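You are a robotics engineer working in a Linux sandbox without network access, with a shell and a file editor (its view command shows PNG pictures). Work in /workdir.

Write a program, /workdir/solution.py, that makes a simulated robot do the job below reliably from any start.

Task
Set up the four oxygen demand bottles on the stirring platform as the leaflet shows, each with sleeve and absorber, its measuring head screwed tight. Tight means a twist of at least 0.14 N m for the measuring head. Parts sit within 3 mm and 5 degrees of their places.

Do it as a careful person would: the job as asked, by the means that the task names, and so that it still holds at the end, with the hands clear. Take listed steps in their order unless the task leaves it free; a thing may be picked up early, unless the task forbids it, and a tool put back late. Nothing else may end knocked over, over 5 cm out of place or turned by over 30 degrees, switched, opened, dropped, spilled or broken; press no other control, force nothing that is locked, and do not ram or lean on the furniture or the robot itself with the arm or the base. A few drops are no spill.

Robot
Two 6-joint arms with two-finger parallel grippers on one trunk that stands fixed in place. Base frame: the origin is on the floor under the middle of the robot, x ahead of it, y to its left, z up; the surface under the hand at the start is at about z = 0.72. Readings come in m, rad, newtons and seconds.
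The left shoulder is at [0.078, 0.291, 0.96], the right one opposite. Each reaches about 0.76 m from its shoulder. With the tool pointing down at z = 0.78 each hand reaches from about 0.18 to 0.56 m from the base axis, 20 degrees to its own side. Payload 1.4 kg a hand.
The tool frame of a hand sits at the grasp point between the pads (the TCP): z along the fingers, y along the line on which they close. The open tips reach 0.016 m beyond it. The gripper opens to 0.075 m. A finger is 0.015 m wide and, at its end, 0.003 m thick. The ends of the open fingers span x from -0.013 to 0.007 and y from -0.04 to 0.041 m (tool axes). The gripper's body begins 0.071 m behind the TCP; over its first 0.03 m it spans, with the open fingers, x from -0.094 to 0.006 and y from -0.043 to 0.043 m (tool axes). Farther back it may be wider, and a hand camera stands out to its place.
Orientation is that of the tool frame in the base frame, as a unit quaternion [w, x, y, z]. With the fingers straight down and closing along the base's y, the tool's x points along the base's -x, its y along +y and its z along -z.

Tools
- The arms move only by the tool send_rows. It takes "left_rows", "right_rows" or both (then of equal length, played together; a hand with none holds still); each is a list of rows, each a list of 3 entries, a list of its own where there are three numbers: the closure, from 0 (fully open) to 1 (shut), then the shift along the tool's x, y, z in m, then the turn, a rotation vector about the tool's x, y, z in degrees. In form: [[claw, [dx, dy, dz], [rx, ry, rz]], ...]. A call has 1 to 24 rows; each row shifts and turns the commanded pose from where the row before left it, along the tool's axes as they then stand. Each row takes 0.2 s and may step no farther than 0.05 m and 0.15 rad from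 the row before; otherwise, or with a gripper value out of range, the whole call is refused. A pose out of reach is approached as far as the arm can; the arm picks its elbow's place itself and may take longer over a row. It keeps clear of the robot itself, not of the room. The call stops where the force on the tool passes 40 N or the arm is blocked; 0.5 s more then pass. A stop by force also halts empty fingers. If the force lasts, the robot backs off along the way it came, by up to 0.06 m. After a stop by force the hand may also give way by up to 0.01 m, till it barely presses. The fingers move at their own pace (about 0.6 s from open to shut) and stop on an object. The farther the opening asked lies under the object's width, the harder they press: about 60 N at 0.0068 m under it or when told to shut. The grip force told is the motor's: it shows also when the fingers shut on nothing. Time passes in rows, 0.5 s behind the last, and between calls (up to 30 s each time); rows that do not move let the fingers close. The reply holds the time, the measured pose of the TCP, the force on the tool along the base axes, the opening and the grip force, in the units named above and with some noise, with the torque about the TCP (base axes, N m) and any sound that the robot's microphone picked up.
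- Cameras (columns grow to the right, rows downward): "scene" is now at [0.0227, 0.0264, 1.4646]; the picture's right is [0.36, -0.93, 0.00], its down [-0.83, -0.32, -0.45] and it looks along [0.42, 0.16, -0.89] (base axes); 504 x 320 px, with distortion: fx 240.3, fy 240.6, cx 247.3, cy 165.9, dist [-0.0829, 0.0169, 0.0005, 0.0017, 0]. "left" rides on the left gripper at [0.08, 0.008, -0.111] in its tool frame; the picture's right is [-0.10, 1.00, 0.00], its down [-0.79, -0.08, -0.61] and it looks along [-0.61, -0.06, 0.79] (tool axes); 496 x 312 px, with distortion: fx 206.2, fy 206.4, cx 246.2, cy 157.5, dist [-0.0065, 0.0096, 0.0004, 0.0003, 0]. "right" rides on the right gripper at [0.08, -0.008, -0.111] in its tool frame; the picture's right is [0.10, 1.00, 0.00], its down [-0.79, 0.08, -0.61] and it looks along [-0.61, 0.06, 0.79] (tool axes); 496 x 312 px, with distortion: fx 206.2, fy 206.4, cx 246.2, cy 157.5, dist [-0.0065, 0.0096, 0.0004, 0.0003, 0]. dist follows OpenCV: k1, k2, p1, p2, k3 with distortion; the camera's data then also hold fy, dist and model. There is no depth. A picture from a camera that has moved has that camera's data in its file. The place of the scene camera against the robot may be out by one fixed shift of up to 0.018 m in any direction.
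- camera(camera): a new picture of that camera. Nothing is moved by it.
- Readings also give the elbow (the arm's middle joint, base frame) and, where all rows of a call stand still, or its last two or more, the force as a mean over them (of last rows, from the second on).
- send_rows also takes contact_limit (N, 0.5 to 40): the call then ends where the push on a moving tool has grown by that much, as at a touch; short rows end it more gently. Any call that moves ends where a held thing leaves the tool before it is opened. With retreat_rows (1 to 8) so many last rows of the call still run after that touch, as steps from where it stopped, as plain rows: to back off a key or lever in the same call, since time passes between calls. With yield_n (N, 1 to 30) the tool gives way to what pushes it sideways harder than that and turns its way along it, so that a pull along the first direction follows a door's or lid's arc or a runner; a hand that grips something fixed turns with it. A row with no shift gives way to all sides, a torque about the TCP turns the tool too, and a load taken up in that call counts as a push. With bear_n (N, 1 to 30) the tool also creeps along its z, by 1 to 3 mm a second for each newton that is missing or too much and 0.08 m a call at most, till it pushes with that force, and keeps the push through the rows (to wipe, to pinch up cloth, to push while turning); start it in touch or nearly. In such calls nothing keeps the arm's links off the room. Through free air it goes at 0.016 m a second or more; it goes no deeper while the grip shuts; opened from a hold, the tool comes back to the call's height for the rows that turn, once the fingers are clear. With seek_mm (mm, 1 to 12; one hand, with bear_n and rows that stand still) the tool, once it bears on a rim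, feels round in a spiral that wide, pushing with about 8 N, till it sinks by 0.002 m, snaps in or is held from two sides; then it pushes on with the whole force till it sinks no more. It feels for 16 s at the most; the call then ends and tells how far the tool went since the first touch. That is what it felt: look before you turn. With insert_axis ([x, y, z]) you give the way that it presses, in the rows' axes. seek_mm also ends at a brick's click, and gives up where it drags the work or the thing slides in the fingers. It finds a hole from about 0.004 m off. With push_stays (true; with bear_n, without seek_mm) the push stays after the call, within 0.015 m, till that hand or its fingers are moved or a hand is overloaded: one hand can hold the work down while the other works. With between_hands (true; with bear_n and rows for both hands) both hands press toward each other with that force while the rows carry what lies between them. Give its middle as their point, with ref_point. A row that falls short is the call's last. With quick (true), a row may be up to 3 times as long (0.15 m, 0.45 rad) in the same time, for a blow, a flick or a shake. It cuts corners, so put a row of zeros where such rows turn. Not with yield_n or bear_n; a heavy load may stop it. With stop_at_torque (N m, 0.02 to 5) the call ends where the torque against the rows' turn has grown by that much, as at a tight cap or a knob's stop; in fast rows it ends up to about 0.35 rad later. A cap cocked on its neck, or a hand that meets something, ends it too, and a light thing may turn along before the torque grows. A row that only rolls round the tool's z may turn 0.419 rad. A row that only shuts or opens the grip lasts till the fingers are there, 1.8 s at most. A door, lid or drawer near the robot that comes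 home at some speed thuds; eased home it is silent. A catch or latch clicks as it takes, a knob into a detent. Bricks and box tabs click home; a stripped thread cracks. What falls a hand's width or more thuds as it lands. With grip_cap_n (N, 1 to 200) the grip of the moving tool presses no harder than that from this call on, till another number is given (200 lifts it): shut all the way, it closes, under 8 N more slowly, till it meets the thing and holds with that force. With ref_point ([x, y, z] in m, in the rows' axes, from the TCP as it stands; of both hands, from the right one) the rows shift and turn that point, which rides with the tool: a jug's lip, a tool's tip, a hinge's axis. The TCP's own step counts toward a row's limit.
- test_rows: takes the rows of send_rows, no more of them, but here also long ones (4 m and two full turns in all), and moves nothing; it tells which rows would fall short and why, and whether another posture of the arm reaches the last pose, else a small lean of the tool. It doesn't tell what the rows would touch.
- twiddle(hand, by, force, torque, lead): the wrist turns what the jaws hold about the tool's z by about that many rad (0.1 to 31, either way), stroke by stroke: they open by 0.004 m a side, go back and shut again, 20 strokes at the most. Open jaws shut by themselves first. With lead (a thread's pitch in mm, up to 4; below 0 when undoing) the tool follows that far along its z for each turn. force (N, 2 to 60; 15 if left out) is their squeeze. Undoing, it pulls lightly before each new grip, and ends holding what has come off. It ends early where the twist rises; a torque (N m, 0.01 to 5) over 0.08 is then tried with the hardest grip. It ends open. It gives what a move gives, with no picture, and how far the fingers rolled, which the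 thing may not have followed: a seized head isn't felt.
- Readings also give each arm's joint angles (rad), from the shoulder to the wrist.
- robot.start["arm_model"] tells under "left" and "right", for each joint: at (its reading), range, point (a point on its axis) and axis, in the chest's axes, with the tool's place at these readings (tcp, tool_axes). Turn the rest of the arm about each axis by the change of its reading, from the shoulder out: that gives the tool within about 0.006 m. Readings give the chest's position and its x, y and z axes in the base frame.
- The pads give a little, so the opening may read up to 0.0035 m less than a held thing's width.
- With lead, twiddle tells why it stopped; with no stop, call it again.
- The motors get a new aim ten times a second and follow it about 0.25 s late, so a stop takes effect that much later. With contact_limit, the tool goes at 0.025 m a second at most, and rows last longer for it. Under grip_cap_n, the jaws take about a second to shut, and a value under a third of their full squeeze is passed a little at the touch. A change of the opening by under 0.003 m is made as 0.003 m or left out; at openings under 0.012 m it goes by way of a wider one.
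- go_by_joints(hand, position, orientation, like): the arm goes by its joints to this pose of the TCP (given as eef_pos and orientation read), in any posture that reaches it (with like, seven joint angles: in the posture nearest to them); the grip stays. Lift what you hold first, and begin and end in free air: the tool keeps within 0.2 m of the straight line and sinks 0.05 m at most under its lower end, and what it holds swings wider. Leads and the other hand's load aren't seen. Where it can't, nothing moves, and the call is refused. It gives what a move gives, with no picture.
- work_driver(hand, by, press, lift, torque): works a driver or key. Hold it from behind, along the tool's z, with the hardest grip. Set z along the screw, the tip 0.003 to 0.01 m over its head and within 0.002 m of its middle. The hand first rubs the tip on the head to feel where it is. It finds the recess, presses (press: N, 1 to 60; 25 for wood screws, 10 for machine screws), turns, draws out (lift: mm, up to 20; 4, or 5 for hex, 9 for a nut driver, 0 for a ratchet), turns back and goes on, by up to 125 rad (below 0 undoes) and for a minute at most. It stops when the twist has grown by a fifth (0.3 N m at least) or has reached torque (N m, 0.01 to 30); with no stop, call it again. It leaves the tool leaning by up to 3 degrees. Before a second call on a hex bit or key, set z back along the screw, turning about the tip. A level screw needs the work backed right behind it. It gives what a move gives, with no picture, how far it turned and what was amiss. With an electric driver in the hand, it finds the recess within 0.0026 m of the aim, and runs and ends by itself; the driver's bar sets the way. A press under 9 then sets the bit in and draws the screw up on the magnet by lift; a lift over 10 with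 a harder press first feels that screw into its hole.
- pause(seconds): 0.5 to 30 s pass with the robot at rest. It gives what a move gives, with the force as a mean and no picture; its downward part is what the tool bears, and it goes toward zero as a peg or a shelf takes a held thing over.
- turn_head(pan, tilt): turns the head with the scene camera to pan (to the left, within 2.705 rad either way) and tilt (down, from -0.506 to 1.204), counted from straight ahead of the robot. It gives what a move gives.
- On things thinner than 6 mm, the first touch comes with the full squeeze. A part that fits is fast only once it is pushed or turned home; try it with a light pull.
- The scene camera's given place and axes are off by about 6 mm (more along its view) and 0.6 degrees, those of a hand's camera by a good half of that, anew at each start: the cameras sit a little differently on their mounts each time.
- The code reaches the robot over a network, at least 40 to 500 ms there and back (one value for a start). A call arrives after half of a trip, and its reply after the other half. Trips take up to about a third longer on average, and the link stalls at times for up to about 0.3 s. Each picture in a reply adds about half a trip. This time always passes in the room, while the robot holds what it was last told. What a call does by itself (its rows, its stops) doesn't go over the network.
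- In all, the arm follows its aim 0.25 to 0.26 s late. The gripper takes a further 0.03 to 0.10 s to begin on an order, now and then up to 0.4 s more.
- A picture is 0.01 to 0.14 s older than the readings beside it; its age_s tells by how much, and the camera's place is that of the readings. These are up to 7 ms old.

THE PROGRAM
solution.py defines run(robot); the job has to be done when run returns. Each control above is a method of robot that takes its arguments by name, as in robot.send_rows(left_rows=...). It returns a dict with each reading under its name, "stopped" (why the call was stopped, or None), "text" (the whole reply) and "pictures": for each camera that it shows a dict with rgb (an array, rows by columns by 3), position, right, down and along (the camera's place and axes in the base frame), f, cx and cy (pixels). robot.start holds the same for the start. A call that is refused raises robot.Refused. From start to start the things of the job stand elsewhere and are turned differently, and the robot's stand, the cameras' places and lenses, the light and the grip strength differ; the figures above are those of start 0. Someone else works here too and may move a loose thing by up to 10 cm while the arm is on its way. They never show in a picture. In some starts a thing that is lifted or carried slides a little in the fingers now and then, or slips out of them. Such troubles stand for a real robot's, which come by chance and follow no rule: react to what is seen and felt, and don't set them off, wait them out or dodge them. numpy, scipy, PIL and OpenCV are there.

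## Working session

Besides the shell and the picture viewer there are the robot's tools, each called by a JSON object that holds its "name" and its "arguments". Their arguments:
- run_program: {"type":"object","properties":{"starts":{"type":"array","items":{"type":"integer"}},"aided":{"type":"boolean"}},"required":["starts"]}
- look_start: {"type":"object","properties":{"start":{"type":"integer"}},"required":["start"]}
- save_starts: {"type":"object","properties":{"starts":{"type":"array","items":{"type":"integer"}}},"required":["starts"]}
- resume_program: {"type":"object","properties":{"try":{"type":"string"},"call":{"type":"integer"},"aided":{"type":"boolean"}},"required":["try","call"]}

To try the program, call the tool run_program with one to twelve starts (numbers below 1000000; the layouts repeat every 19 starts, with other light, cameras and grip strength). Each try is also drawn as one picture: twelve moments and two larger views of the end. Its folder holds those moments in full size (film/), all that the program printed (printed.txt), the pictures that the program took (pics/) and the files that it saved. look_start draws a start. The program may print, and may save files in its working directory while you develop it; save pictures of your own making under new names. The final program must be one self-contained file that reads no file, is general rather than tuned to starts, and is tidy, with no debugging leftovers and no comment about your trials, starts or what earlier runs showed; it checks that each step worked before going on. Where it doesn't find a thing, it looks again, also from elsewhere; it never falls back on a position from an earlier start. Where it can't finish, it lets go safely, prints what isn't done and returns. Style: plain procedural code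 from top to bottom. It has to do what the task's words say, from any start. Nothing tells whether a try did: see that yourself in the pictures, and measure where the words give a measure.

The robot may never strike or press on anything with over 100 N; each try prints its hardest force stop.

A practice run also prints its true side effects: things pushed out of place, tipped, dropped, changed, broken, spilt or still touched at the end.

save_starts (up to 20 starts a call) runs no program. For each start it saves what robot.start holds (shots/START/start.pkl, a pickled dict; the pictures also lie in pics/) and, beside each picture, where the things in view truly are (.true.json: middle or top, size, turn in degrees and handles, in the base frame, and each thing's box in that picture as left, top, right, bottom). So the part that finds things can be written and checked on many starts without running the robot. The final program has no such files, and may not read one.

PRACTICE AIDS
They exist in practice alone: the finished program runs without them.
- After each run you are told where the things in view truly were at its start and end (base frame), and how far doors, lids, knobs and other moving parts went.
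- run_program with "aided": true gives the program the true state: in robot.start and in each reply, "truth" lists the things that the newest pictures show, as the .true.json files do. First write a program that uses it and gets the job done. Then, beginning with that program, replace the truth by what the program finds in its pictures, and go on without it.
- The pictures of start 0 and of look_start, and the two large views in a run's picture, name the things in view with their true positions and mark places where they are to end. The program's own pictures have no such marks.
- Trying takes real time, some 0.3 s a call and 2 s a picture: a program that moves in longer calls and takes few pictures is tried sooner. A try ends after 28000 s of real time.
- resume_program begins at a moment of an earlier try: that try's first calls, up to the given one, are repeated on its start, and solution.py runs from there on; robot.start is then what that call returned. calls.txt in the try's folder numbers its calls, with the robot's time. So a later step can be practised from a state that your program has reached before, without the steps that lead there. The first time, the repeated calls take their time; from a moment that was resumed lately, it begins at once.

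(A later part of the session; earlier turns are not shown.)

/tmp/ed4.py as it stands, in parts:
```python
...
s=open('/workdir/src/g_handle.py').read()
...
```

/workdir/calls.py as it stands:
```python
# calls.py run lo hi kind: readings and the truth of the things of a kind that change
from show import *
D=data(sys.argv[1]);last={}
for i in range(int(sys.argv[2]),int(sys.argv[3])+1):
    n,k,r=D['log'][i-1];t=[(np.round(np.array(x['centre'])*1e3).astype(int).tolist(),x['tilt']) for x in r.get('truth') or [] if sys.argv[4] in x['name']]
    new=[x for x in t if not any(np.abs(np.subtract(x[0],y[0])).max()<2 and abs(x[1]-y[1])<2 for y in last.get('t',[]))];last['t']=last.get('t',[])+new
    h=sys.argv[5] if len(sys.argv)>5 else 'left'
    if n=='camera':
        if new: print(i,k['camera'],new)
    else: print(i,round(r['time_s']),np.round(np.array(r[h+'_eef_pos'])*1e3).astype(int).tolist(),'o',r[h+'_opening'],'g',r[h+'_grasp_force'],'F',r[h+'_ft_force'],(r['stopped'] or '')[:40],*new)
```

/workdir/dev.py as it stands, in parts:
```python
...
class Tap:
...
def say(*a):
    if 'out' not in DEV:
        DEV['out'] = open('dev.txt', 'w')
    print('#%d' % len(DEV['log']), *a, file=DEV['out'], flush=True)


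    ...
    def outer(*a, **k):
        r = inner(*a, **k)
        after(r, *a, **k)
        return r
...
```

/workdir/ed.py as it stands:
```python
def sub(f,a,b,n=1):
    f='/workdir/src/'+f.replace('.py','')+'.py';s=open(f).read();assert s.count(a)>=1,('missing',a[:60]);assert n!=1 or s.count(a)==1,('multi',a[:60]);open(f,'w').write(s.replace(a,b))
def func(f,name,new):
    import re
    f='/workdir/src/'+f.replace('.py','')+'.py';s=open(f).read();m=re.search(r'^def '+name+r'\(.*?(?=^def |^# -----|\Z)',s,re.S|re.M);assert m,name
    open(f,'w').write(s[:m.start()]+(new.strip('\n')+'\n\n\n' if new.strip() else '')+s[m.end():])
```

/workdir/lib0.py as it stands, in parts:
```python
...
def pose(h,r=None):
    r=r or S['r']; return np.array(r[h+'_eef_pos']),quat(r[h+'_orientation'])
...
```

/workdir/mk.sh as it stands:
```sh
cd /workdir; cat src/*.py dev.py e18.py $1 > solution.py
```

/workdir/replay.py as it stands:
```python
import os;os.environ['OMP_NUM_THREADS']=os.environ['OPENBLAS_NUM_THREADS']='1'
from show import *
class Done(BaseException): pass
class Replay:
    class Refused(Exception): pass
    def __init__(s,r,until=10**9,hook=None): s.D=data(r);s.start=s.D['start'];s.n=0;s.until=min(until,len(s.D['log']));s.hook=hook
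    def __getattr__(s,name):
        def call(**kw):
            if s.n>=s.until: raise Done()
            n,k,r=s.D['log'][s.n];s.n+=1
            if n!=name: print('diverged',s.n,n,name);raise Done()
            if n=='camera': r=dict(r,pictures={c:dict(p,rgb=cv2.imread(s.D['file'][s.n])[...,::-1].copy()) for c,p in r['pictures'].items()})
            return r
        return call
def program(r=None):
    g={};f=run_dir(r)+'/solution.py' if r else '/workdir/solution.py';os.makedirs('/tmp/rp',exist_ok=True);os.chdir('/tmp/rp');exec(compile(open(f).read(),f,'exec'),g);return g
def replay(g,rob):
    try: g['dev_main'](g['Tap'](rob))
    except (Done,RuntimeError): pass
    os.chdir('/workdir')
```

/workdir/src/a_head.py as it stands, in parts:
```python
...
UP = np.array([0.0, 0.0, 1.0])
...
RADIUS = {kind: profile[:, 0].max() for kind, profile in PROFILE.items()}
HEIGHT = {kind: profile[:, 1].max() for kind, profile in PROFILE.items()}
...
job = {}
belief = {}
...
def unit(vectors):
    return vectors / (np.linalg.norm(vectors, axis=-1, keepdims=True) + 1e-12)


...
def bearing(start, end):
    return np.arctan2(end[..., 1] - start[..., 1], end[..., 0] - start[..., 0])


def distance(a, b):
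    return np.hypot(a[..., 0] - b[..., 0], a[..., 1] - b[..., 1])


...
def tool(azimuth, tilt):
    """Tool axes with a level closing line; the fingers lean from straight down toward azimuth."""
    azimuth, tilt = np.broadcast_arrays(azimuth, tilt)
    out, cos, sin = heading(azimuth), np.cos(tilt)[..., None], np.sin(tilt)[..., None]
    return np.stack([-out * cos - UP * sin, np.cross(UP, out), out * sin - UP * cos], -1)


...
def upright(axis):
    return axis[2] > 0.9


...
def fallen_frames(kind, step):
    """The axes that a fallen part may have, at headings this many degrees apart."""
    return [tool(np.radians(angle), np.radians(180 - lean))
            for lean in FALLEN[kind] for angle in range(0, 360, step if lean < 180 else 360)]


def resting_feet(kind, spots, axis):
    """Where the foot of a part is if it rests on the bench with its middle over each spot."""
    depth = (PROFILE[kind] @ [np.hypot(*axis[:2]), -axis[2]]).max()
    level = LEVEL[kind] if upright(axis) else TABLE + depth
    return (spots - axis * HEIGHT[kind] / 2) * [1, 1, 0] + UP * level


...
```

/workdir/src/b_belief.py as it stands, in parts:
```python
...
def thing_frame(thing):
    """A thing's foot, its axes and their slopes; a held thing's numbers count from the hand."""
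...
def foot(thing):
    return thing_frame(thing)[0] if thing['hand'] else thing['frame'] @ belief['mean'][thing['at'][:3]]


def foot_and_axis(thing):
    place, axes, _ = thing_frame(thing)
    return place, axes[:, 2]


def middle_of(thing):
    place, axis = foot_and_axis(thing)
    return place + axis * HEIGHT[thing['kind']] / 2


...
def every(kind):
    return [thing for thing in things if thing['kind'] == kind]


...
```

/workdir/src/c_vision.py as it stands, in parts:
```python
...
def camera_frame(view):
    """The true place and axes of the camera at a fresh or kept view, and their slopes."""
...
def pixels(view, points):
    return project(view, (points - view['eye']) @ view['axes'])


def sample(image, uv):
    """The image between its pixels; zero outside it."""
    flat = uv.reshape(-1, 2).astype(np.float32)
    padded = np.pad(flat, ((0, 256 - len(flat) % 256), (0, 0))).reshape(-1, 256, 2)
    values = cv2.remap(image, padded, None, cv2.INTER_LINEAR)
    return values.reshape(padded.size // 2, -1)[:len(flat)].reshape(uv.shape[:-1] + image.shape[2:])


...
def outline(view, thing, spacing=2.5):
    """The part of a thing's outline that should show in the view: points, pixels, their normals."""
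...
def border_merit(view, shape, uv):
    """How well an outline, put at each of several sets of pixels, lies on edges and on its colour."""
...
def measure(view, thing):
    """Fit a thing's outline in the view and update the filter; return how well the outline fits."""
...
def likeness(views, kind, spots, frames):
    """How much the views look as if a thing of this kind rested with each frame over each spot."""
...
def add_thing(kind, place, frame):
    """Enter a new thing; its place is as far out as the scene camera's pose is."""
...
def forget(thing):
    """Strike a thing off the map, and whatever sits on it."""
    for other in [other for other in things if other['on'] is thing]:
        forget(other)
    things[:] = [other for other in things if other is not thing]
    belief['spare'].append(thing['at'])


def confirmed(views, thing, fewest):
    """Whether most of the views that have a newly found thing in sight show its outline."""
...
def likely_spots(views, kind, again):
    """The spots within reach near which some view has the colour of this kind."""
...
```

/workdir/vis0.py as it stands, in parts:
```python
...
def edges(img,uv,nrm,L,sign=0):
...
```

View /workdir/v/x.png

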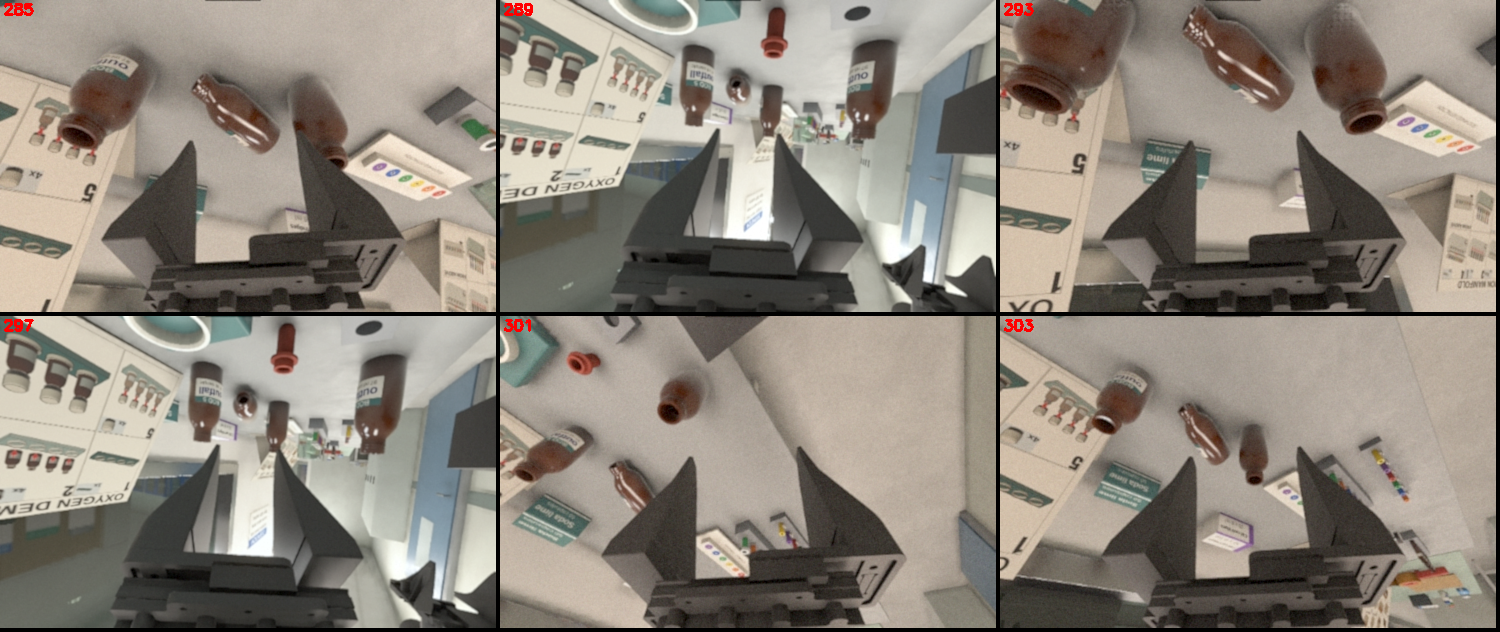

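```bash
cd /workdir && cat > fl.py <<'E'
from replay import *
import time
def load(f):
    g=program();os.chdir('/workdir');S=pickle.load(open(f,'rb'))
    g['belief'].update(S['belief']);g['belief'].setdefault('spare',[]);g['arms'].update(S['arms']);g['things'][:]=S['things'];g['job'].update(S['job'])
    if 'homes' in S: g['job'].update(homes=S['homes']);g['job']['first picture']=S['first']
    for t in g['things']: t.setdefault('frame',np.eye(3))
    for v in S['views']: v['rgb']=v['rgb'].astype(np.float32);v['maps']=g['colour_maps'](v);v['eye'],v['axes'],_=g['camera_frame'](v)
    g['say']=lambda *a:None
    return g,S
E
sh mk.sh; python3 - <<'E'
from fl import *
g,S=load('fall/037_start2012_289_bottle_2.pkl');globals().update({k:v for k,v in g.items() if not k.startswith('__')});views=S['views']
print({(tuple(t['centre']),t['tilt'],t['yaw']) for t in S['truth'] if 'bottle' in t['name']})
spots=likely_spots(views,'bottle',True);print(len(spots));spots=spots[distance(spots,np.array([.489,.539,0]))<0.07]
frames=fallen_frames('bottle',10);m=likeness(views,'bottle',spots,frames)
for fr,mm_ in zip(frames,m):
    if mm_.max()<0.5*m.max(): continue
    feet=resting_feet('bottle',spots,fr[:,2]);t=add_thing('bottle',feet[mm_.argmax()],fr)
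    shapes=[(v,outline(v,t)) for v in views]
    b=np.array([border_merit(v,s,pixels(v,s['points']+feet[:,None]-foot(t))) for v,s in shapes if s]);tot=mm_+2*b.mean(0);i=tot.argmax();forget(t)
    t=add_thing('bottle',feet[i],fr);confirmed(views,t,1);forget(t)
    print(fr[:2,2].round(2),spots[i,:2].round(3),mm_[i].round(2),tot[i].round(2),b[:,i].round(2),np.round(job['scores'][-1][2],2))
E
```

```text
{((0.24, 0.451, 0.782), 0, 58.0), ((0.489, 0.539, 0.748), 90, 159.0), ((0.436, 0.62, 0.782), 0, 88.0), ((0.5, 0.403, 0.782), 0, -61.0)}
7067
[1. 0.] [0.53 0.51] 0.2 1.2 [0.4  0.33 0.35 0.54 0.56 0.75 0.65 0.29 0.62] [0.3  0.27 0.28 0.46 0.42 0.6  0.58 0.42 0.53]
[0.98 0.17] [0.51 0.52] 0.37 1.1 [0.27 0.29 0.25 0.42 0.4  0.47 0.48 0.45 0.23 0.41] [0.31 0.22 0.2  0.29 0.42 0.33 0.4  0.19 0.27]
[0.94 0.34] [0.475 0.52 ] 0.32 1.15 [0.45 0.4  0.52 0.19 0.42 0.44 0.46 0.41 0.38 0.48] [0.44 0.37 0.44 0.34 0.35 0.37 0.42 0.37 0.42]
[0.87 0.5 ] [0.475 0.52 ] 0.38 1.33 [0.47 0.47 0.44 0.35 0.52 0.5  0.48 0.5  0.44 0.6 ] [0.47 0.41 0.49 0.47 0.35 0.46 0.51 0.42 0.4 ]
[0.77 0.64] [0.48 0.52] 0.42 1.43 [0.61 0.52 0.48 0.34 0.52 0.43 0.43 0.56 0.47 0.73] [0.58 0.52 0.5  0.42 0.42 0.42 0.53 0.45 0.54]
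[0.64 0.77] [0.49 0.53] 0.56 1.73 [0.7  0.58 0.52 0.59 0.54 0.48 0.59 0.54 0.72] [0.69 0.56 0.48 0.5  0.46 0.36 0.57 0.5  0.57]
[0.5  0.87] [0.505 0.555] 0.6 2.0 [0.9  0.77 0.71 0.75 0.58 0.56 0.57 0.66 0.8 ] [0.71 0.59 0.53 0.57 0.42 0.51 0.54 0.58]
[0.34 0.94] [0.5  0.55] 0.58 2.02 [0.87 0.74 0.71 0.75 0.64 0.63 0.66 0.7  0.78] [0.71 0.64 0.59 0.75 0.64 0.66 0.54 0.63 0.69]
[0.17 0.98] [0.5   0.545] 0.58 1.98 [0.79 0.71 0.52 0.66 0.85 0.75 0.66 0.74 0.61] [0.68 0.67 0.53 0.56 0.76 0.68 0.55 0.54 0.61]
[0. 1.] [0.495 0.52 ] 0.57 1.86 [0.69 0.49 0.54 0.61 0.91 0.81 0.64 0.55 0.6 ] [0.61 0.49 0.48 0.56 0.86 0.73 0.62 0.49 0.45]
[-0.17  0.98] [0.495 0.51 ] 0.6 1.77 [0.63 0.44 0.48 0.61 0.85 0.69 0.55 0.46 0.58] [0.54 0.44 0.43 0.5  0.77 0.59 0.52 0.42 0.46]
[-0.34  0.94] [0.5  0.51] 0.5 1.65 [0.62 0.45 0.48 0.58 0.89 0.71 0.55 0.39 0.49] [0.49 0.43 0.39 0.54 0.79 0.63 0.55 0.38 0.47]
[-0.5   0.87] [0.505 0.49 ] 0.5 1.66 [0.67 0.45 0.5  0.63 0.78 0.7  0.59 0.38 0.55] [0.55 0.46 0.46 0.5  0.57 0.57 0.44 0.38 0.5 ]
[-0.64  0.77] [0.51  0.495] 0.47 1.42 [0.61 0.44 0.43 0.14 0.56 0.64 0.53 0.54 0.35 0.5 ] [0.52 0.48 0.39 0.37 0.44 0.57 0.52 0.37 0.5 ]
[-0.77  0.64] [0.515 0.5  ] 0.47 1.4 [0.52 0.4  0.4  0.48 0.56 0.45 0.51 0.33 0.52] [0.55 0.4  0.43 0.37 0.38 0.45 0.55 0.35 0.49]
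[-0.87  0.5 ] [0.525 0.51 ] 0.47 1.38 [0.58 0.37 0.39 0.13 0.5  0.51 0.52 0.63 0.33 0.59] [0.47 0.38 0.35 0.41 0.49 0.59 0.48 0.34 0.5 ]
[-0.94  0.34] [0.53 0.52] 0.41 1.38 [0.55 0.36 0.38 0.14 0.59 0.53 0.58 0.65 0.32 0.7 ] [0.49 0.4  0.34 0.57 0.49 0.59 0.55 0.36 0.57]
[-0.98  0.17] [0.535 0.535] 0.3 1.36 [0.49 0.31 0.34 0.59 0.54 0.75 0.74 0.32 0.67] [0.45 0.36 0.36 0.58 0.53 0.63 0.59 0.34 0.61]
[-1.  0.] [0.535 0.54 ] 0.25 1.3 [0.47 0.37 0.35 0.54 0.69 0.73 0.64 0.31 0.63] [0.51 0.4  0.34 0.52 0.64 0.58 0.51 0.3  0.64]
[-0.98 -0.17] [0.535 0.545] 0.21 1.26 [0.48 0.4  0.38 0.52 0.68 0.7  0.61 0.34 0.61] [0.47 0.35 0.36 0.52 0.58 0.63 0.52 0.29 0.62]
[-0.94 -0.34] [0.53 0.55] 0.29 1.25 [0.51 0.41 0.38 0.43 0.6  0.64 0.48 0.33 0.54] [0.49 0.42 0.36 0.41 0.56 0.62 0.39 0.3  0.47]
[-0.87 -0.5 ] [0.515 0.54 ] 0.36 1.28 [0.49 0.45 0.36 0.34 0.71 0.45 0.41 0.4  0.53] [0.46 0.41 0.31 0.26 0.71 0.42 0.32 0.31 0.46]
[-0.77 -0.64] [0.505 0.54 ] 0.41 1.45 [0.57 0.48 0.5  0.41 0.69 0.54 0.48 0.46 0.56] [0.56 0.42 0.41 0.37 0.69 0.52 0.39 0.44 0.47]
[-0.64 -0.77] [0.5  0.54] 0.53 1.59 [0.59 0.57 0.51 0.43 0.61 0.52 0.47 0.5  0.56] [0.56 0.51 0.49 0.33 0.43 0.48 0.39 0.53 0.46]
[-0.5  -0.87] [0.5   0.545] 0.62 1.86 [0.78 0.71 0.59 0.55 0.62 0.56 0.49 0.72 0.55] [0.62 0.57 0.59 0.46 0.54 0.53 0.41 0.54 0.52]
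[-0.34 -0.94] [0.5   0.545] 0.62 2.13 [1.02 0.91 0.85 0.66 0.62 0.55 0.6  1.   0.59] [0.95 0.77 0.68 0.67 0.45 0.61 0.61 0.74 0.58]
[-0.17 -0.98] [0.495 0.545] 0.63 1.85 [0.75 0.68 0.65 0.55 0.69 0.5  0.45 0.67 0.55] [0.59 0.62 0.56 0.41 0.49 0.52 0.41 0.53 0.46]
[-0. -1.] [0.495 0.555] 0.55 1.65 [0.62 0.52 0.54 0.52 0.63 0.55 0.5  0.51 0.57] [0.57 0.5  0.55 0.52 0.68 0.54 0.4  0.51 0.41]
[ 0.17 -0.98] [0.49  0.565] 0.48 1.52 [0.62 0.6  0.46 0.42 0.6  0.53 0.44 0.47 0.56] [0.55 0.55 0.42 0.31 0.6  0.42 0.3  0.46 0.46]
[ 0.34 -0.94] [0.505 0.5  ] 0.47 1.4 [0.55 0.39 0.42 0.45 0.7  0.53 0.38 0.34 0.42] [0.55 0.34 0.45 0.43 0.36 0.28]
[ 0.5  -0.87] [0.485 0.57 ] 0.42 1.5 [0.73 0.58 0.7  0.48 0.57 0.52 0.37 0.47 0.48] [0.73 0.46 0.51 0.38 0.59 0.39 0.42 0.39]
[ 0.64 -0.77] [0.465 0.555] 0.36 1.49 [0.7  0.47 0.83 0.62 0.57 0.5  0.44 0.55 0.38 0.6 ] [0.66 0.41 0.43 0.44 0.33 0.46 0.34 0.44]
[ 0.77 -0.64] [0.475 0.58 ] 0.44 1.7 [0.64 0.56 0.59 0.83 0.67 0.67 0.65 0.57 0.44 0.71] [0.51 0.53 0.5  0.59 0.58 0.34 0.5 ]
[ 0.87 -0.5 ] [0.47  0.565] 0.46 1.59 [0.64 0.46 0.7  0.64 0.64 0.53 0.51 0.59 0.36 0.58] [0.59 0.36 0.48 0.46 0.4  0.6  0.23 0.42]
[ 0.94 -0.34] [0.465 0.555] 0.44 1.41 [0.57 0.38 0.69 0.52 0.49 0.43 0.4  0.52 0.31 0.53] [0.53 0.29 0.38 0.41 0.37 0.5  0.18 0.56]
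[ 0.98 -0.17] [0.48  0.605] 0.25 1.43 [0.66 0.62 0.37 0.83 0.54 0.72 0.62 0.41 0.51 0.63] [0.58 0.52 0.33 0.53 0.27 0.49 0.45]
```

```bash
cd /workdir && python3 - <<'E'
from ed import *
func('c_vision','best_pose','''def best_poses(views, kind, spots, frames):
    """For the likeliest frames, the merit and foot with which a thing's outline lies best on the edges."""
    merits, options = likeness(views, kind, spots, frames), []
    for frame, merit in zip(frames, merits):
        if merit.max() > 0.6 * merits.max() or abs(frame[2, 2]) > 0.9:
            feet = resting_feet(kind, spots, frame[:, 2])
            thing = add_thing(kind, feet[merit.argmax()], frame)
            shifts = feet[:, None] - foot(thing)
            borders = [border_merit(view, shape, pixels(view, shape['points'] + shifts))
                       for view in views if (shape := outline(view, thing))]
            merit = merit + 2 * sum(borders) / max(len(borders), 1)
            options.append((merit.max(), feet[merit.argmax()], frame))
            forget(thing)
    return sorted(options, key=lambda option: -option[0])


def trial(views, kind, place, frame):
    """Refine a thing at this pose by all the views; its scores and its new pose. The filter is left as it was."""
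    thing = add_thing(kind, place, frame)
    before = belief['mean'].copy(), belief['cov'].copy()
    fits = [measure(view, thing) for view in views]
    place, axes, _ = thing_frame(thing)
    belief['mean'], belief['cov'] = before
    forget(thing)
    for view in views:
        view['eye'], view['axes'], _ = camera_frame(view)
    if abs(frame[2, 2]) < 0.9:
        frame = tool(bearing(0 * UP, axes[:, 2]), np.arccos(-frame[2, 2]))
    return [fit['score'] for fit in fits if fit and fit['share'] > 0.5], place, frame
''')
E
sh mk.sh; cat > t44.py <<'E'
from fl import *
def test(f):
    g,S=load(f);globals().update({k:v for k,v in g.items() if not k.startswith('__') and k not in ('load','test')});views=S['views'];kind=S['kind']
    name={'head':'measuring','absorber':'capsule'}.get(kind,kind);out=[f+' %d'%len(views)]
    T={(tuple(t['centre']),t['tilt']) for t in S['truth'] or [] if name in t['name'] and all(np.hypot(*(middle_of(x)[:2]-t['centre'][:2]))>0.03 for x in every(kind))}
    T={(round(c[0],2),round(c[1],2)):(c,t) for c,t in T}
    for c,tilt in T.values():
        t0=time.time();out.append(' truth %s %s'%(c,tilt))
        spots=likely_spots(views,kind,True);spots=spots[distance(spots,np.array(c))<max(2.2*RADIUS[kind],.02)]
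        if not len(spots): out.append('  no spots');continue
        opts=best_poses(views,kind,spots,[np.eye(3)]+fallen_frames(kind,10));picked=[]
        for m,p,fr in opts:
            if len(picked)<4 and all(fr[:,2]@q[:,2]<0.8 for q in picked) or abs(fr[2,2])>.9:
                picked.append(fr);sc,pl,fr2=trial(views,kind,p,fr)
                out.append('  %.2f %s %s %s mean %.2f med %.2f %s'%(m,(pl+fr2[:,2]*HEIGHT[kind]/2).round(3),fr[:,2].round(2),fr2[:2,2].round(2),np.mean(sc),np.median(sc),np.round(sc,2)))
        out.append('  t %.1f'%(time.time()-t0))
    print('\n'.join(out),flush=True)
if __name__=='__main__':
    from multiprocessing import Pool
    Pool(2).map(test,sys.argv[1:],1)
E
python3 t44.py fall/037_start2012_{281,289}_bottle*.pkl fall/037_start2021_{300,320}_bottle*.pkl fall/037_start2021_{284,341}_head*.pkl fallen_030*.pkl fallen_034_start2008*.pkl 2>&1 | cut -c1-190
```

```text
fall/037_start2012_281_bottle_1.pkl 15
 truth (0.489, 0.539, 0.748) 90
  2.11 [0.499 0.544 0.747] [-0.34 -0.94 -0.  ] [-0.35 -0.94] mean 0.76 med 0.76 [1.   0.83 0.76 0.8  0.5  0.73 0.71]
  2.01 [0.505 0.554 0.747] [ 0.34  0.94 -0.  ] [0.44 0.9 ] mean 0.64 med 0.63 [0.8  0.66 0.61 0.55 0.57 0.64]
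  1.75 [0.495 0.505 0.747] [-0.34  0.94 -0.  ] [-0.14  0.99] mean 0.59 med 0.56 [0.52 0.47 0.45 0.56 0.77 0.74 0.6 ]
  1.74 [0.482 0.592 0.747] [ 0.77 -0.64 -0.  ] [ 0.82 -0.57] mean 0.52 med 0.54 [0.56 0.49 0.54 0.55 0.47]
  1.05 [0.49  0.53  0.782] [0. 0. 1.] [0. 0.] mean 0.37 med 0.38 [0.38 0.26 0.41 0.41 0.46 0.36 0.3 ]
  t 2.1
fall/037_start2012_289_bottle_2.pkl 17
 truth (0.489, 0.539, 0.748) 90
  2.13 [0.499 0.544 0.747] [-0.34 -0.94 -0.  ] [-0.35 -0.94] mean 0.75 med 0.76 [1.   0.84 0.76 0.8  0.5  0.73 0.71 0.84 0.56]
  2.02 [0.505 0.554 0.747] [ 0.34  0.94 -0.  ] [0.43 0.9 ] mean 0.66 med 0.62 [0.8  0.66 0.61 0.55 0.57 0.63 0.6  0.84]
  1.70 [0.476 0.568 0.747] [ 0.77 -0.64 -0.  ] [ 0.69 -0.73] mean 0.55 med 0.55 [0.67 0.39 0.54 0.7  0.62 0.56 0.43 0.5 ]
  1.66 [0.5   0.495 0.747] [-0.5   0.87 -0.  ] [-0.44  0.9 ] mean 0.53 med 0.55 [0.55 0.49 0.47 0.56 0.65 0.58 0.53 0.42 0.55]
  1.02 [0.49  0.53  0.782] [0. 0. 1.] [0. 0.] mean 0.35 med 0.36 [0.41 0.22 0.39 0.41 0.45 0.36 0.31 0.31 0.27]
  t 2.6
fall/037_start2021_300_bottle_1.pkl 13
 truth (0.255, 0.471, 0.747) 90
  2.03 [0.253 0.476 0.747] [ 0.5  -0.87 -0.  ] [ 0.5  -0.87] mean 0.76 med 0.64 [0.98 1.02 0.64 0.57 0.57]
  1.70 [0.244 0.473 0.747] [-0.5   0.87 -0.  ] [-0.47  0.88] mean 0.57 med 0.52 [0.73 0.52 0.51 0.52]
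  1.58 [0.222 0.465 0.747] [ 0.98 -0.17 -0.  ] [ 1.   -0.09] mean 0.40 med 0.36 [0.57 0.32 0.37 0.34]
  1.48 [0.219 0.451 0.747] [-0.98 -0.17 -0.  ] [-0.99 -0.16] mean 0.44 med 0.42 [0.54 0.4  0.36 0.44]
  0.98 [0.26  0.455 0.782] [0. 0. 1.] [0. 0.] mean 0.33 med 0.30 [0.34 0.55 0.22 0.3  0.25]
  t 1.5
fall/037_start2021_320_bottle_1.pkl 19
 truth (0.255, 0.471, 0.747) 90
  2.27 [0.253 0.476 0.747] [ 0.5  -0.87 -0.  ] [ 0.5  -0.87] mean 0.83 med 0.98 [0.98 1.02 0.64 0.57 0.57 1.04 1.02]
  1.84 [0.244 0.472 0.747] [-0.34  0.94 -0.  ] [-0.47  0.88] mean 0.61 med 0.59 [0.73 0.53 0.56 0.52 0.69 0.62]
  1.55 [0.226 0.474 0.747] [ 0.94 -0.34 -0.  ] [ 0.95 -0.32] mean 0.44 med 0.39 [0.61 0.34 0.38 0.33 0.4  0.57]
  1.39 [0.219 0.454 0.747] [-0.98 -0.17 -0.  ] [-0.99 -0.15] mean 0.47 med 0.44 [0.56 0.38 0.34 0.45 0.43 0.63]
  1.13 [0.274 0.46  0.783] [0. 0. 1.] [0. 0.] mean 0.33 med 0.32 [0.39 0.56 0.21 0.22 0.21 0.37 0.32]
  t 2.3
fall/037_start2021_284_head_1.pkl 9
 truth (0.51, 0.435, 0.746) 90
  1.95 [0.51  0.438 0.746] [-0. -1. -0.] [-0.09 -1.  ] mean 0.86 med 0.90 [0.99 0.93 0.98 0.83 0.59 0.87]
  1.54 [0.498 0.423 0.747] [0. 0. 1.] [0. 0.] mean 0.62 med 0.61 [0.8  0.59 0.62 0.5  0.49 0.69]
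  1.46 [0.505 0.444 0.746] [ 0.64 -0.77 -0.  ] [ 0.5  -0.87] mean 0.58 med 0.59 [0.66 0.54 0.46 0.65 0.46 0.74]
  1.45 [0.512 0.455 0.746] [ 0.  1. -0.] [0.02 1.  ] mean 0.52 med 0.46 [0.72 0.39 0.46 0.42 0.62]
  1.12 [0.501 0.427 0.747] [ 0.  0. -1.] [0. 0.] mean 0.59 med 0.56 [0.82 0.67 0.62 0.45 0.48 0.5 ]
  t 1.5
 truth (0.398, 0.582, 0.745) 90
  1.93 [0.398 0.588 0.746] [-0.87  0.5  -0.  ] [-0.94  0.33] mean 0.78 med 0.71 [0.98 1.03 0.49 0.71 0.69]
  1.49 [0.39  0.575 0.746] [-0.98 -0.17 -0.  ] [-0.98 -0.17] mean 0.50 med 0.49 [0.6  0.58 0.46 0.38 0.49]
  1.42 [0.395 0.578 0.747] [0. 0. 1.] [0. 0.] mean 0.52 med 0.50 [0.8  0.58 0.3  0.43 0.5 ]
  1.41 [0.43  0.58  0.746] [ 1.  0. -0.] [1. 0.] mean 0.42 med 0.41 [0.56 0.35 0.41 0.3  0.5 ]
  0.96 [0.393 0.574 0.747] [ 0.  0. -1.] [0. 0.] mean 0.51 med 0.43 [0.78 0.59 0.34 0.43 0.39]
  t 1.0
fallen_030_start2008_1060.pkl 1
 truth (0.453, -0.039, 0.747) 180
  1.58 [ 0.45  -0.055  0.746] [-0.77 -0.64 -0.  ] [-0.77 -0.64] mean 0.60 med 0.60 [0.6]
  1.57 [ 0.449 -0.046  0.746] [-0.94  0.34 -0.  ] [-0.96  0.28] mean 0.70 med 0.70 [0.7]
  1.55 [ 0.47  -0.035  0.746] [ 0.5   0.87 -0.  ] [0.5  0.87] mean 0.45 med 0.45 [0.45]
  1.51 [ 0.47  -0.06   0.746] [ 0.64 -0.77 -0.  ] [ 0.64 -0.77] mean 0.47 med 0.47 [0.47]
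  1.39 [ 0.45  -0.045  0.747] [ 0.  0. -1.] [0. 0.] mean 0.61 med 0.61 [0.61]
  1.04 [ 0.445 -0.045  0.747] [0. 0. 1.] [0. 0.] mean 0.55 med 0.55 [0.55]
  t 0.3
fallen_030_start2016_1240.pkl 1
 truth (0.626, -0.18, 0.747) 180
  1.72 [ 0.615 -0.185  0.746] [-1.  0. -0.] [-1.  0.] mean 0.46 med 0.46 [0.46]
  1.71 [ 0.62  -0.175  0.746] [-0.77  0.64 -0.  ] [-0.77  0.64] mean 0.51 med 0.51 [0.51]
  1.57 [ 0.645 -0.18   0.746] [ 0.87  0.5  -0.  ] [0.87 0.5 ] mean 0.41 med 0.41 [0.41]
  1.56 [ 0.635 -0.2    0.746] [-0. -1. -0.] [-0. -1.] mean 0.44 med 0.44 [0.44]
  1.44 [ 0.62  -0.18   0.747] [ 0.  0. -1.] [0. 0.] mean 0.60 med 0.60 [0.6]
  1.13 [ 0.65  -0.13   0.747] [0. 0. 1.] [0. 0.] mean 0.50 med 0.50 [0.5]
  t 0.3
fallen_034_start2008_112.pkl 9
 truth (0.394, 0.65, 0.748) 90
  2.31 [0.393 0.649 0.747] [ 0.77  0.64 -0.  ] [0.71 0.7 ] mean 1.03 med 1.02 [1.13 1.02 0.93]
  2.26 [0.396 0.613 0.747] [-1.  0. -0.] [-0.99  0.11] mean 0.66 med 0.70 [0.7  0.46 0.81]
  2.03 [0.368 0.624 0.747] [-0.64 -0.77 -0.  ] [-0.71 -0.71] mean 0.61 med 0.58 [0.8  0.63 0.54 0.49]
  1.89 [0.403 0.61  0.747] [ 0.98 -0.17 -0.  ] [ 0.99 -0.15] mean 0.60 med 0.60 [0.65 0.55]
  1.76 [0.36  0.62  0.783] [0. 0. 1.] [0. 0.] mean 0.55 med 0.56 [0.58 0.52 0.56]
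  t 1.1
fall/037_start2021_341_head_2.pkl 26
 truth (0.398, 0.582, 0.745) 90
  1.92 [0.398 0.585 0.747] [-0.87  0.5  -0.  ] [-0.93  0.36] mean 0.88 med 0.91 [0.97 1.03 0.49 0.72 0.68 1.06 0.84 0.88 1.   0.94 1.03 0.8  1.12 0.74]
  1.43 [0.43  0.57  0.746] [ 0.94 -0.34 -0.  ] [ 0.94 -0.34] mean 0.45 med 0.45 [0.37 0.37 0.51 0.53 0.42 0.33 0.61 0.4  0.61 0.31 0.45 0.49 0.47 0.32 0.5 ]
  1.38 [0.396 0.595 0.746] [-0.98 -0.17 -0.  ] [-1.   -0.04] mean 0.55 med 0.57 [0.58 0.56 0.45 0.4  0.5  0.37 0.64 0.68 0.64 0.56 0.69 0.62 0.49 0.57]
  1.38 [0.397 0.581 0.747] [0. 0. 1.] [0. 0.] mean 0.52 med 0.54 [0.71 0.58 0.31 0.45 0.46 0.58 0.55 0.57 0.49 0.6  0.44 0.51 0.54]
  1.06 [0.393 0.575 0.747] [ 0.  0. -1.] [0. 0.] mean 0.49 med 0.49 [0.79 0.58 0.4  0.42 0.4  0.51 0.44 0.51 0.5  0.57 0.32 0.47 0.49]
  t 3.5
```

```bash
cd /workdir && python3 t44.py fall/*absorber*.pkl fall/*sleeve_1.pkl 2>&1 | cut -c1-190; python3 calls.py 037_start2012 225 240 capsule | tail -5;  python3 calls.py 037_start2021 250 262 capsule right | tail -5
```

```text
fall/037_start2012_297_absorber_2.pkl 19
 truth (0.496, -0.194, 0.726) 90
  2.77 [ 0.502 -0.195  0.726] [ 0.17  0.98 -0.  ] [0.19 0.98] mean 1.05 med 1.06 [1.11 0.99 1.06 0.91 1.   1.04 1.07 1.1  1.06 1.03 1.13]
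  2.70 [ 0.502 -0.195  0.726] [-0.17 -0.98 -0.  ] [-0.19 -0.98] mean 1.04 med 1.06 [1.12 0.99 1.04 0.91 1.01 1.06 1.07 1.09 1.06 1.01 1.12]
  0.47 [ 0.463 -0.177  0.752] [0. 0. 1.] [0. 0.] mean 0.48 med 0.51 [0.82 0.16 0.22 0.12 0.76 0.73 0.71 0.25 0.73 0.31]
  t 1.4
fall/037_start2012_289_absorber_1.pkl 17
 truth (0.496, -0.194, 0.726) 90
  2.77 [ 0.502 -0.196  0.726] [ 0.17  0.98 -0.  ] [0.19 0.98] mean 1.05 med 1.06 [1.11 0.99 1.06 0.91 1.   1.04 1.07 1.1  1.06 1.02 1.13]
  2.70 [ 0.502 -0.195  0.726] [-0.17 -0.98 -0.  ] [-0.19 -0.98] mean 1.04 med 1.05 [1.12 0.99 1.04 0.91 1.01 1.05 1.07 1.09 1.06 1.01 1.12]
  0.48 [ 0.461 -0.194  0.752] [0. 0. 1.] [0. 0.] mean 0.46 med 0.47 [0.81 0.16 0.22 0.12 0.74 0.73 0.7  0.25 0.71 0.18]
  t 1.5
fall/037_start2012_309_absorber_1.pkl 23
 truth (0.496, -0.194, 0.726) 90
  2.84 [ 0.502 -0.196  0.726] [ 0.17  0.98 -0.  ] [0.19 0.98] mean 1.05 med 1.06 [1.11 0.99 1.06 0.91 1.   1.04 1.08 1.1  1.06 1.02 1.13 1.13]
  2.75 [ 0.502 -0.195  0.726] [-0.17 -0.98 -0.  ] [-0.19 -0.98] mean 1.05 med 1.06 [1.12 0.99 1.04 0.91 1.01 1.06 1.07 1.09 1.06 1.01 1.12 1.12]
  0.47 [ 0.461 -0.194  0.752] [0. 0. 1.] [0. 0.] mean 0.47 med 0.48 [0.81 0.16 0.26 0.12 0.76 0.73 0.69 0.25 0.71 0.16]
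  t 1.4
fall/037_start2012_316_absorber_2.pkl 25
 truth (0.496, -0.194, 0.726) 90
  2.79 [ 0.502 -0.195  0.726] [ 0.17  0.98 -0.  ] [0.19 0.98] mean 1.04 med 1.05 [1.11 0.99 1.06 0.91 1.   1.04 1.08 1.1  1.06 1.02 1.13 1.13 1.04 0.91]
  2.70 [ 0.502 -0.196  0.726] [-0.17 -0.98 -0.  ] [-0.19 -0.98] mean 1.05 med 1.06 [1.13 0.99 1.04 0.91 1.01 1.05 1.07 1.09 1.06 1.01 1.12 1.13 1.05 1.08]
  0.48 [ 0.461 -0.193  0.752] [0. 0. 1.] [0. 0.] mean 0.44 med 0.25 [0.78 0.14 0.23 0.14 0.78 0.73 0.7  0.25 0.71 0.18 0.15]
  t 1.6
fall/037_start2021_300_absorber_1.pkl 13
 truth (0.394, -0.23, 0.726) 90
  2.49 [ 0.39  -0.232  0.726] [ 0.64 -0.77 -0.  ] [ 0.72 -0.69] mean 1.01 med 1.03 [1.04 0.91 1.09 1.   1.04 1.03 0.94]
  2.45 [ 0.392 -0.233  0.726] [-0.64  0.77 -0.  ] [-0.72  0.69] mean 0.97 med 0.97 [1.04 0.95 0.99 0.97 1.02 0.89 0.91]
  0.80 [ 0.379 -0.228  0.752] [0. 0. 1.] [0. 0.] mean 0.34 med 0.16 [0.96 0.08 0.13 0.46 0.16 0.08 0.53]
  t 1.1
fall/037_start2021_309_absorber_2.pkl 15
 truth (0.394, -0.23, 0.726) 90
  2.41 [ 0.39  -0.232  0.726] [ 0.77 -0.64 -0.  ] [ 0.72 -0.69] mean 0.99 med 1.02 [1.04 0.93 1.09 1.   1.04 1.03 0.94 1.02 0.85]
  2.34 [ 0.391 -0.232  0.726] [-0.64  0.77 -0.  ] [-0.72  0.69] mean 0.95 med 0.97 [1.04 0.94 0.99 0.97 1.02 1.04 0.84 0.95 0.75]
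  0.70 [ 0.379 -0.228  0.752] [0. 0. 1.] [0. 0.] mean 0.32 med 0.18 [0.96 0.08 0.13 0.46 0.17 0.08 0.55 0.18 0.3 ]
  t 1.1
fall/038_start2021_556_absorber_1.pkl 9
 truth (0.257, 0.13, 0.752) 0
  0.87 [0.251 0.11  0.726] [ 0.17  0.98 -0.  ] [0.18 0.98] mean 0.43 med 0.40 [0.69 0.4  0.2 ]
  0.82 [0.247 0.119 0.726] [ 0.5  -0.87 -0.  ] [ 0.43 -0.9 ] mean 0.43 med 0.39 [0.63 0.39 0.27]
  0.79 [0.245 0.12  0.726] [-0.64  0.77 -0.  ] [-0.64  0.77] mean 0.41 med 0.39 [0.61 0.39 0.22]
  0.69 [0.251 0.112 0.726] [-0.5  -0.87 -0.  ] [-0.29 -0.96] mean 0.41 med 0.35 [0.66 0.35 0.24]
  0.59 [0.241 0.124 0.752] [0. 0. 1.] [0. 0.] mean 0.43 med 0.23 [0.97 0.23 0.1 ]
  t 1.0
 truth (0.277, -0.089, 0.726) 90
  2.70 [ 0.272 -0.089  0.726] [ 0.77 -0.64 -0.  ] [ 0.82 -0.57] mean 1.01 med 0.99 [1.08 0.99 0.96]
  2.69 [ 0.273 -0.09   0.726] [-0.77  0.64 -0.  ] [-0.82  0.58] mean 0.99 med 0.95 [1.08 0.94 0.95]
  1.28 [ 0.261 -0.101  0.752] [0. 0. 1.] [0. 0.] mean 0.70 med 0.85 [1.13 0.13 0.85]
  t 0.7
fall/038_start2021_564_absorber_2.pkl 11
 truth (0.257, 0.13, 0.752) 0
  0.90 [0.251 0.112 0.726] [-0.34 -0.94 -0.  ] [-0.24 -0.97] mean 0.42 med 0.37 [0.71 0.34 0.22 0.4 ]
  0.84 [0.247 0.098 0.726] [ 0.64 -0.77 -0.  ] [ 0.59 -0.81] mean 0.36 med 0.31 [0.62 0.2  0.31 0.32]
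  0.84 [0.245 0.12  0.726] [-0.64  0.77 -0.  ] [-0.64  0.77] mean 0.40 med 0.39 [0.61 0.4  0.22 0.38]
  0.82 [0.251 0.111 0.726] [ 0.17  0.98 -0.  ] [0.19 0.98] mean 0.42 med 0.41 [0.7  0.39 0.16 0.42]
  0.61 [0.241 0.124 0.752] [0. 0. 1.] [0. 0.] mean 0.35 med 0.17 [0.97 0.2  0.08 0.14]
  t 1.0
 truth (0.277, -0.089, 0.726) 90
  2.41 [ 0.272 -0.089  0.726] [ 0.77 -0.64 -0.  ] [ 0.82 -0.57] mean 0.97 med 0.96 [1.08 0.99 0.96 0.94 0.87]
  2.39 [ 0.272 -0.089  0.726] [-0.77  0.64 -0.  ] [-0.82  0.58] mean 1.00 med 0.98 [1.08 0.94 0.95 1.04 0.98]
  0.91 [ 0.261 -0.101  0.752] [0. 0. 1.] [0. 0.] mean 0.57 med 0.54 [1.13 0.13 0.85 0.19 0.54]
  t 0.9
fall/037_start2012_271_sleeve_1.pkl 13
 truth (0.206, 0.07, 0.743) 0
  2.49 [0.212 0.073 0.743] [0. 0. 1.] [0. 0.] mean 0.92 med 0.93 [0.95 0.93 0.88]
  2.00 [0.212 0.084 0.733] [-0.17  0.97  0.17] [0.   0.99] mean 0.70 med 0.70 [0.62 0.7  0.8 ]
  1.91 [0.215 0.084 0.733] [-0.   -0.99  0.17] [-0.02 -0.99] mean 0.54 med 0.55 [0.67 0.55 0.39]
  1.78 [0.206 0.083 0.733] [ 0.63 -0.76  0.17] [ 0.62 -0.77] mean 0.51 med 0.45 [0.66 0.42 0.45]
  t 0.8
fall/037_start2021_290_sleeve_1.pkl 11
 truth (0.367, -0.143, 0.733) 81
  2.55 [ 0.363 -0.145  0.732] [ 0.97 -0.17  0.17] [ 0.98 -0.1 ] mean 0.98 med 1.00 [1.   1.   1.09 1.04 0.95 0.91 0.85]
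  2.26 [ 0.366 -0.146  0.732] [-0.97  0.17  0.17] [-0.97  0.19] mean 0.64 med 0.64 [0.73 0.66 0.64 0.63 0.59 0.6 ]
  1.92 [ 0.364 -0.144  0.732] [0.85 0.49 0.17] [ 0.98 -0.1 ] mean 0.92 med 0.90 [0.69 0.87 1.13 1.06 0.95 0.9  0.85]
  1.76 [ 0.368 -0.134  0.733] [ 0.63 -0.76  0.17] [ 0.53 -0.83] mean 0.64 med 0.65 [0.63 0.73 0.65 0.73 0.54 0.48 0.74]
  1.54 [ 0.363 -0.137  0.743] [0. 0. 1.] [0. 0.] mean 0.52 med 0.52 [0.58 0.55 0.52 0.38 0.51 0.5  0.62]
  t 1.1
233 381 [464, -81, 877] o 0.075 g 0.2 F [-2.6, 1.7, 0.9] 
236 387 [284, 528, 979] o 0.075 g 0.0 F [0.4, 0.3, -0.9] 
237 389 [105, 525, 1024] o 0.075 g 0.2 F [0.5, -0.8, -2.1] 
238 395 [105, 525, 1024] o 0.075 g 0.0 F [0.3, 1.0, -0.7] 
239 398 [105, 525, 1024] o 0.075 g 0.1 F [-0.3, 0.5, -1.7] 
256 447 [416, -247, 736] o 0.0112 g 7.2 F [-1.1, 1.1, 1.4] 
257 448 [416, -247, 737] o 0.0372 g 0.1 F [-0.5, 0.2, 0.9]  ([394, -230, 726], 90)
258 450 [415, -247, 770] o 0.0372 g 0.2 F [5.0, 0.4, -2.7] 
261 456 [415, -247, 770] o 0.0372 g 0.2 F [2.6, -0.4, -2.4] 
262 458 [415, -247, 770] o 0.0372 g 0.0 F [2.7, 0.2, -1.9] 
```

```bash
cd /workdir && python3 - <<'E'
from ed import *
func('c_vision','trial','''def striped_foot(view, thing):
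    """By how much an absorber's stripes show more toward its foot than toward its top."""
    place, axis = foot_and_axis(thing)
    steps = np.arange(0.005, 0.021, 0.0005)
    wave = np.hanning(len(steps)) * np.exp(2j * np.pi * steps / 0.004) / len(steps)
    facing = unit(np.cross(np.cross(axis, view['eye'] - place), axis)) * RADIUS['absorber']
    uv = pixels(view, place + facing + np.multiply.outer([steps, HEIGHT['absorber'] - steps], axis))
    light = np.log(sample(view['rgb'], uv).mean(-1) + 4)
    return np.abs(light @ wave) @ [1, -1] * sample(view['free'], uv).min()


def trial(views, kind, place, frame):
    """Fit a thing near this pose to all the views, leaving the filter as it was; its scores and pose."""
    thing = add_thing(kind, place, frame)
    before = belief['mean'].copy(), belief['cov'].copy()
    fits = [(view, fit) for view in views if (fit := measure(view, thing)) and fit['share'] > 0.5]
    place, axis = foot_and_axis(thing)
    if kind == 'absorber' and not upright(axis):
        say('stripes', np.round([striped_foot(view, thing) * 1000 for view, fit in fits], 0))
        if sum(striped_foot(view, thing) for view, fit in fits if fit['seen']) < 0:
            place, axis = place + axis * HEIGHT[kind], -axis
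    belief['mean'], belief['cov'] = before
    forget(thing)
    for view in views:
        view['eye'], view['axes'], _ = camera_frame(view)
    if abs(axis[2]) < 0.9:
        frame = tool(np.arctan2(axis[1], axis[0]), np.arccos(-frame[2, 2]))
    return [fit['score'] for _, fit in fits], place, frame
''')
E
sh mk.sh; sed -i "s/g\['say'\]=lambda \*a:None/g['say']=lambda *a:print(*a) if a[0]=='stripes' else None/" fl.py; python3 t44.py fall/*absorber_2.pkl 2>&1 | grep -v "0.752" | cut -c1-120
```

```text
stripes [ 1. -0. -0. -0. -0. -3. -4. -1. -5. -4. -0.]
stripes [-1. -0. -0.  1.  0.  2.  3.  1.  4.  3.  0.]
fall/037_start2012_297_absorber_2.pkl 19
 truth (0.496, -0.194, 0.726) 90
  2.77 [ 0.502 -0.195  0.726] [ 0.17  0.98 -0.  ] [-0.19 -0.98] mean 1.05 med 1.06 [1.11 0.99 1.06 0.91 1.   1.04 1.07 1
  2.70 [ 0.502 -0.195  0.726] [-0.17 -0.98 -0.  ] [-0.19 -0.98] mean 1.04 med 1.06 [1.12 0.99 1.04 0.91 1.01 1.06 1.07 1
  t 1.5
stripes [ 2. -0. -1. -1. -0. -3. -4. -1. -4. -3. -0.  0. -1.  0.]
stripes [-2.  0.  1.  1.  0.  3.  4.  1.  5.  4. -0. -0.  1.  0.]
fall/037_start2012_316_absorber_2.pkl 25
 truth (0.496, -0.194, 0.726) 90
  2.79 [ 0.502 -0.195  0.726] [ 0.17  0.98 -0.  ] [-0.19 -0.98] mean 1.04 med 1.05 [1.11 0.99 1.06 0.91 1.   1.04 1.08 1
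  2.70 [ 0.502 -0.196  0.726] [-0.17 -0.98 -0.  ] [-0.19 -0.98] mean 1.05 med 1.06 [1.13 0.99 1.04 0.91 1.01 1.05 1.07 1
  t 1.9
stripes [ 1.  1.  3.  1. -0. -1.  2. -1. -0.]
stripes [-1.  0. -4.  0. -0. -1. -2. -4.  0.]
fall/037_start2021_309_absorber_2.pkl 15
 truth (0.394, -0.23, 0.726) 90
  2.41 [ 0.39  -0.232  0.726] [ 0.77 -0.64 -0.  ] [ 0.72 -0.69] mean 0.99 med 1.02 [1.04 0.93 1.09 1.   1.04 1.03 0.94 1
  2.34 [ 0.391 -0.232  0.726] [-0.64  0.77 -0.  ] [ 0.72 -0.69] mean 0.95 med 0.97 [1.04 0.94 0.99 0.97 1.02 1.04 0.84 0
  t 1.1
stripes [ 1.  1.  1. -0.]
stripes [ 1.  0. -0.  0.]
stripes [ 1.  0. -2.  1.]
stripes [ 1. -1. -1.  0.]
stripes [ -0.  -1.   1. -10.   3.]
stripes [-0.  1. -1.  9. -3.]
fall/038_start2021_564_absorber_2.pkl 11
  0.90 [0.251 0.112 0.726] [-0.34 -0.94 -0.  ] [-0.24 -0.97] mean 0.42 med 0.37 [0.71 0.34 0.22 0.4 ]
  0.84 [0.247 0.098 0.726] [ 0.64 -0.77 -0.  ] [ 0.59 -0.81] mean 0.36 med 0.31 [0.62 0.2  0.31 0.32]
  0.84 [0.245 0.12  0.726] [-0.64  0.77 -0.  ] [-0.64  0.77] mean 0.40 med 0.39 [0.61 0.4  0.22 0.38]
  0.82 [0.251 0.111 0.726] [ 0.17  0.98 -0.  ] [0.19 0.98] mean 0.42 med 0.41 [0.7  0.39 0.16 0.42]
  t 0.9
 truth (0.277, -0.089, 0.726) 90
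  2.41 [ 0.272 -0.089  0.726] [ 0.77 -0.64 -0.  ] [-0.82  0.57] mean 0.97 med 0.96 [1.08 0.99 0.96 0.94 0.87]
  2.39 [ 0.272 -0.089  0.726] [-0.77  0.64 -0.  ] [-0.82  0.58] mean 1.00 med 0.98 [1.08 0.94 0.95 1.04 0.98]
  t 1.0
```

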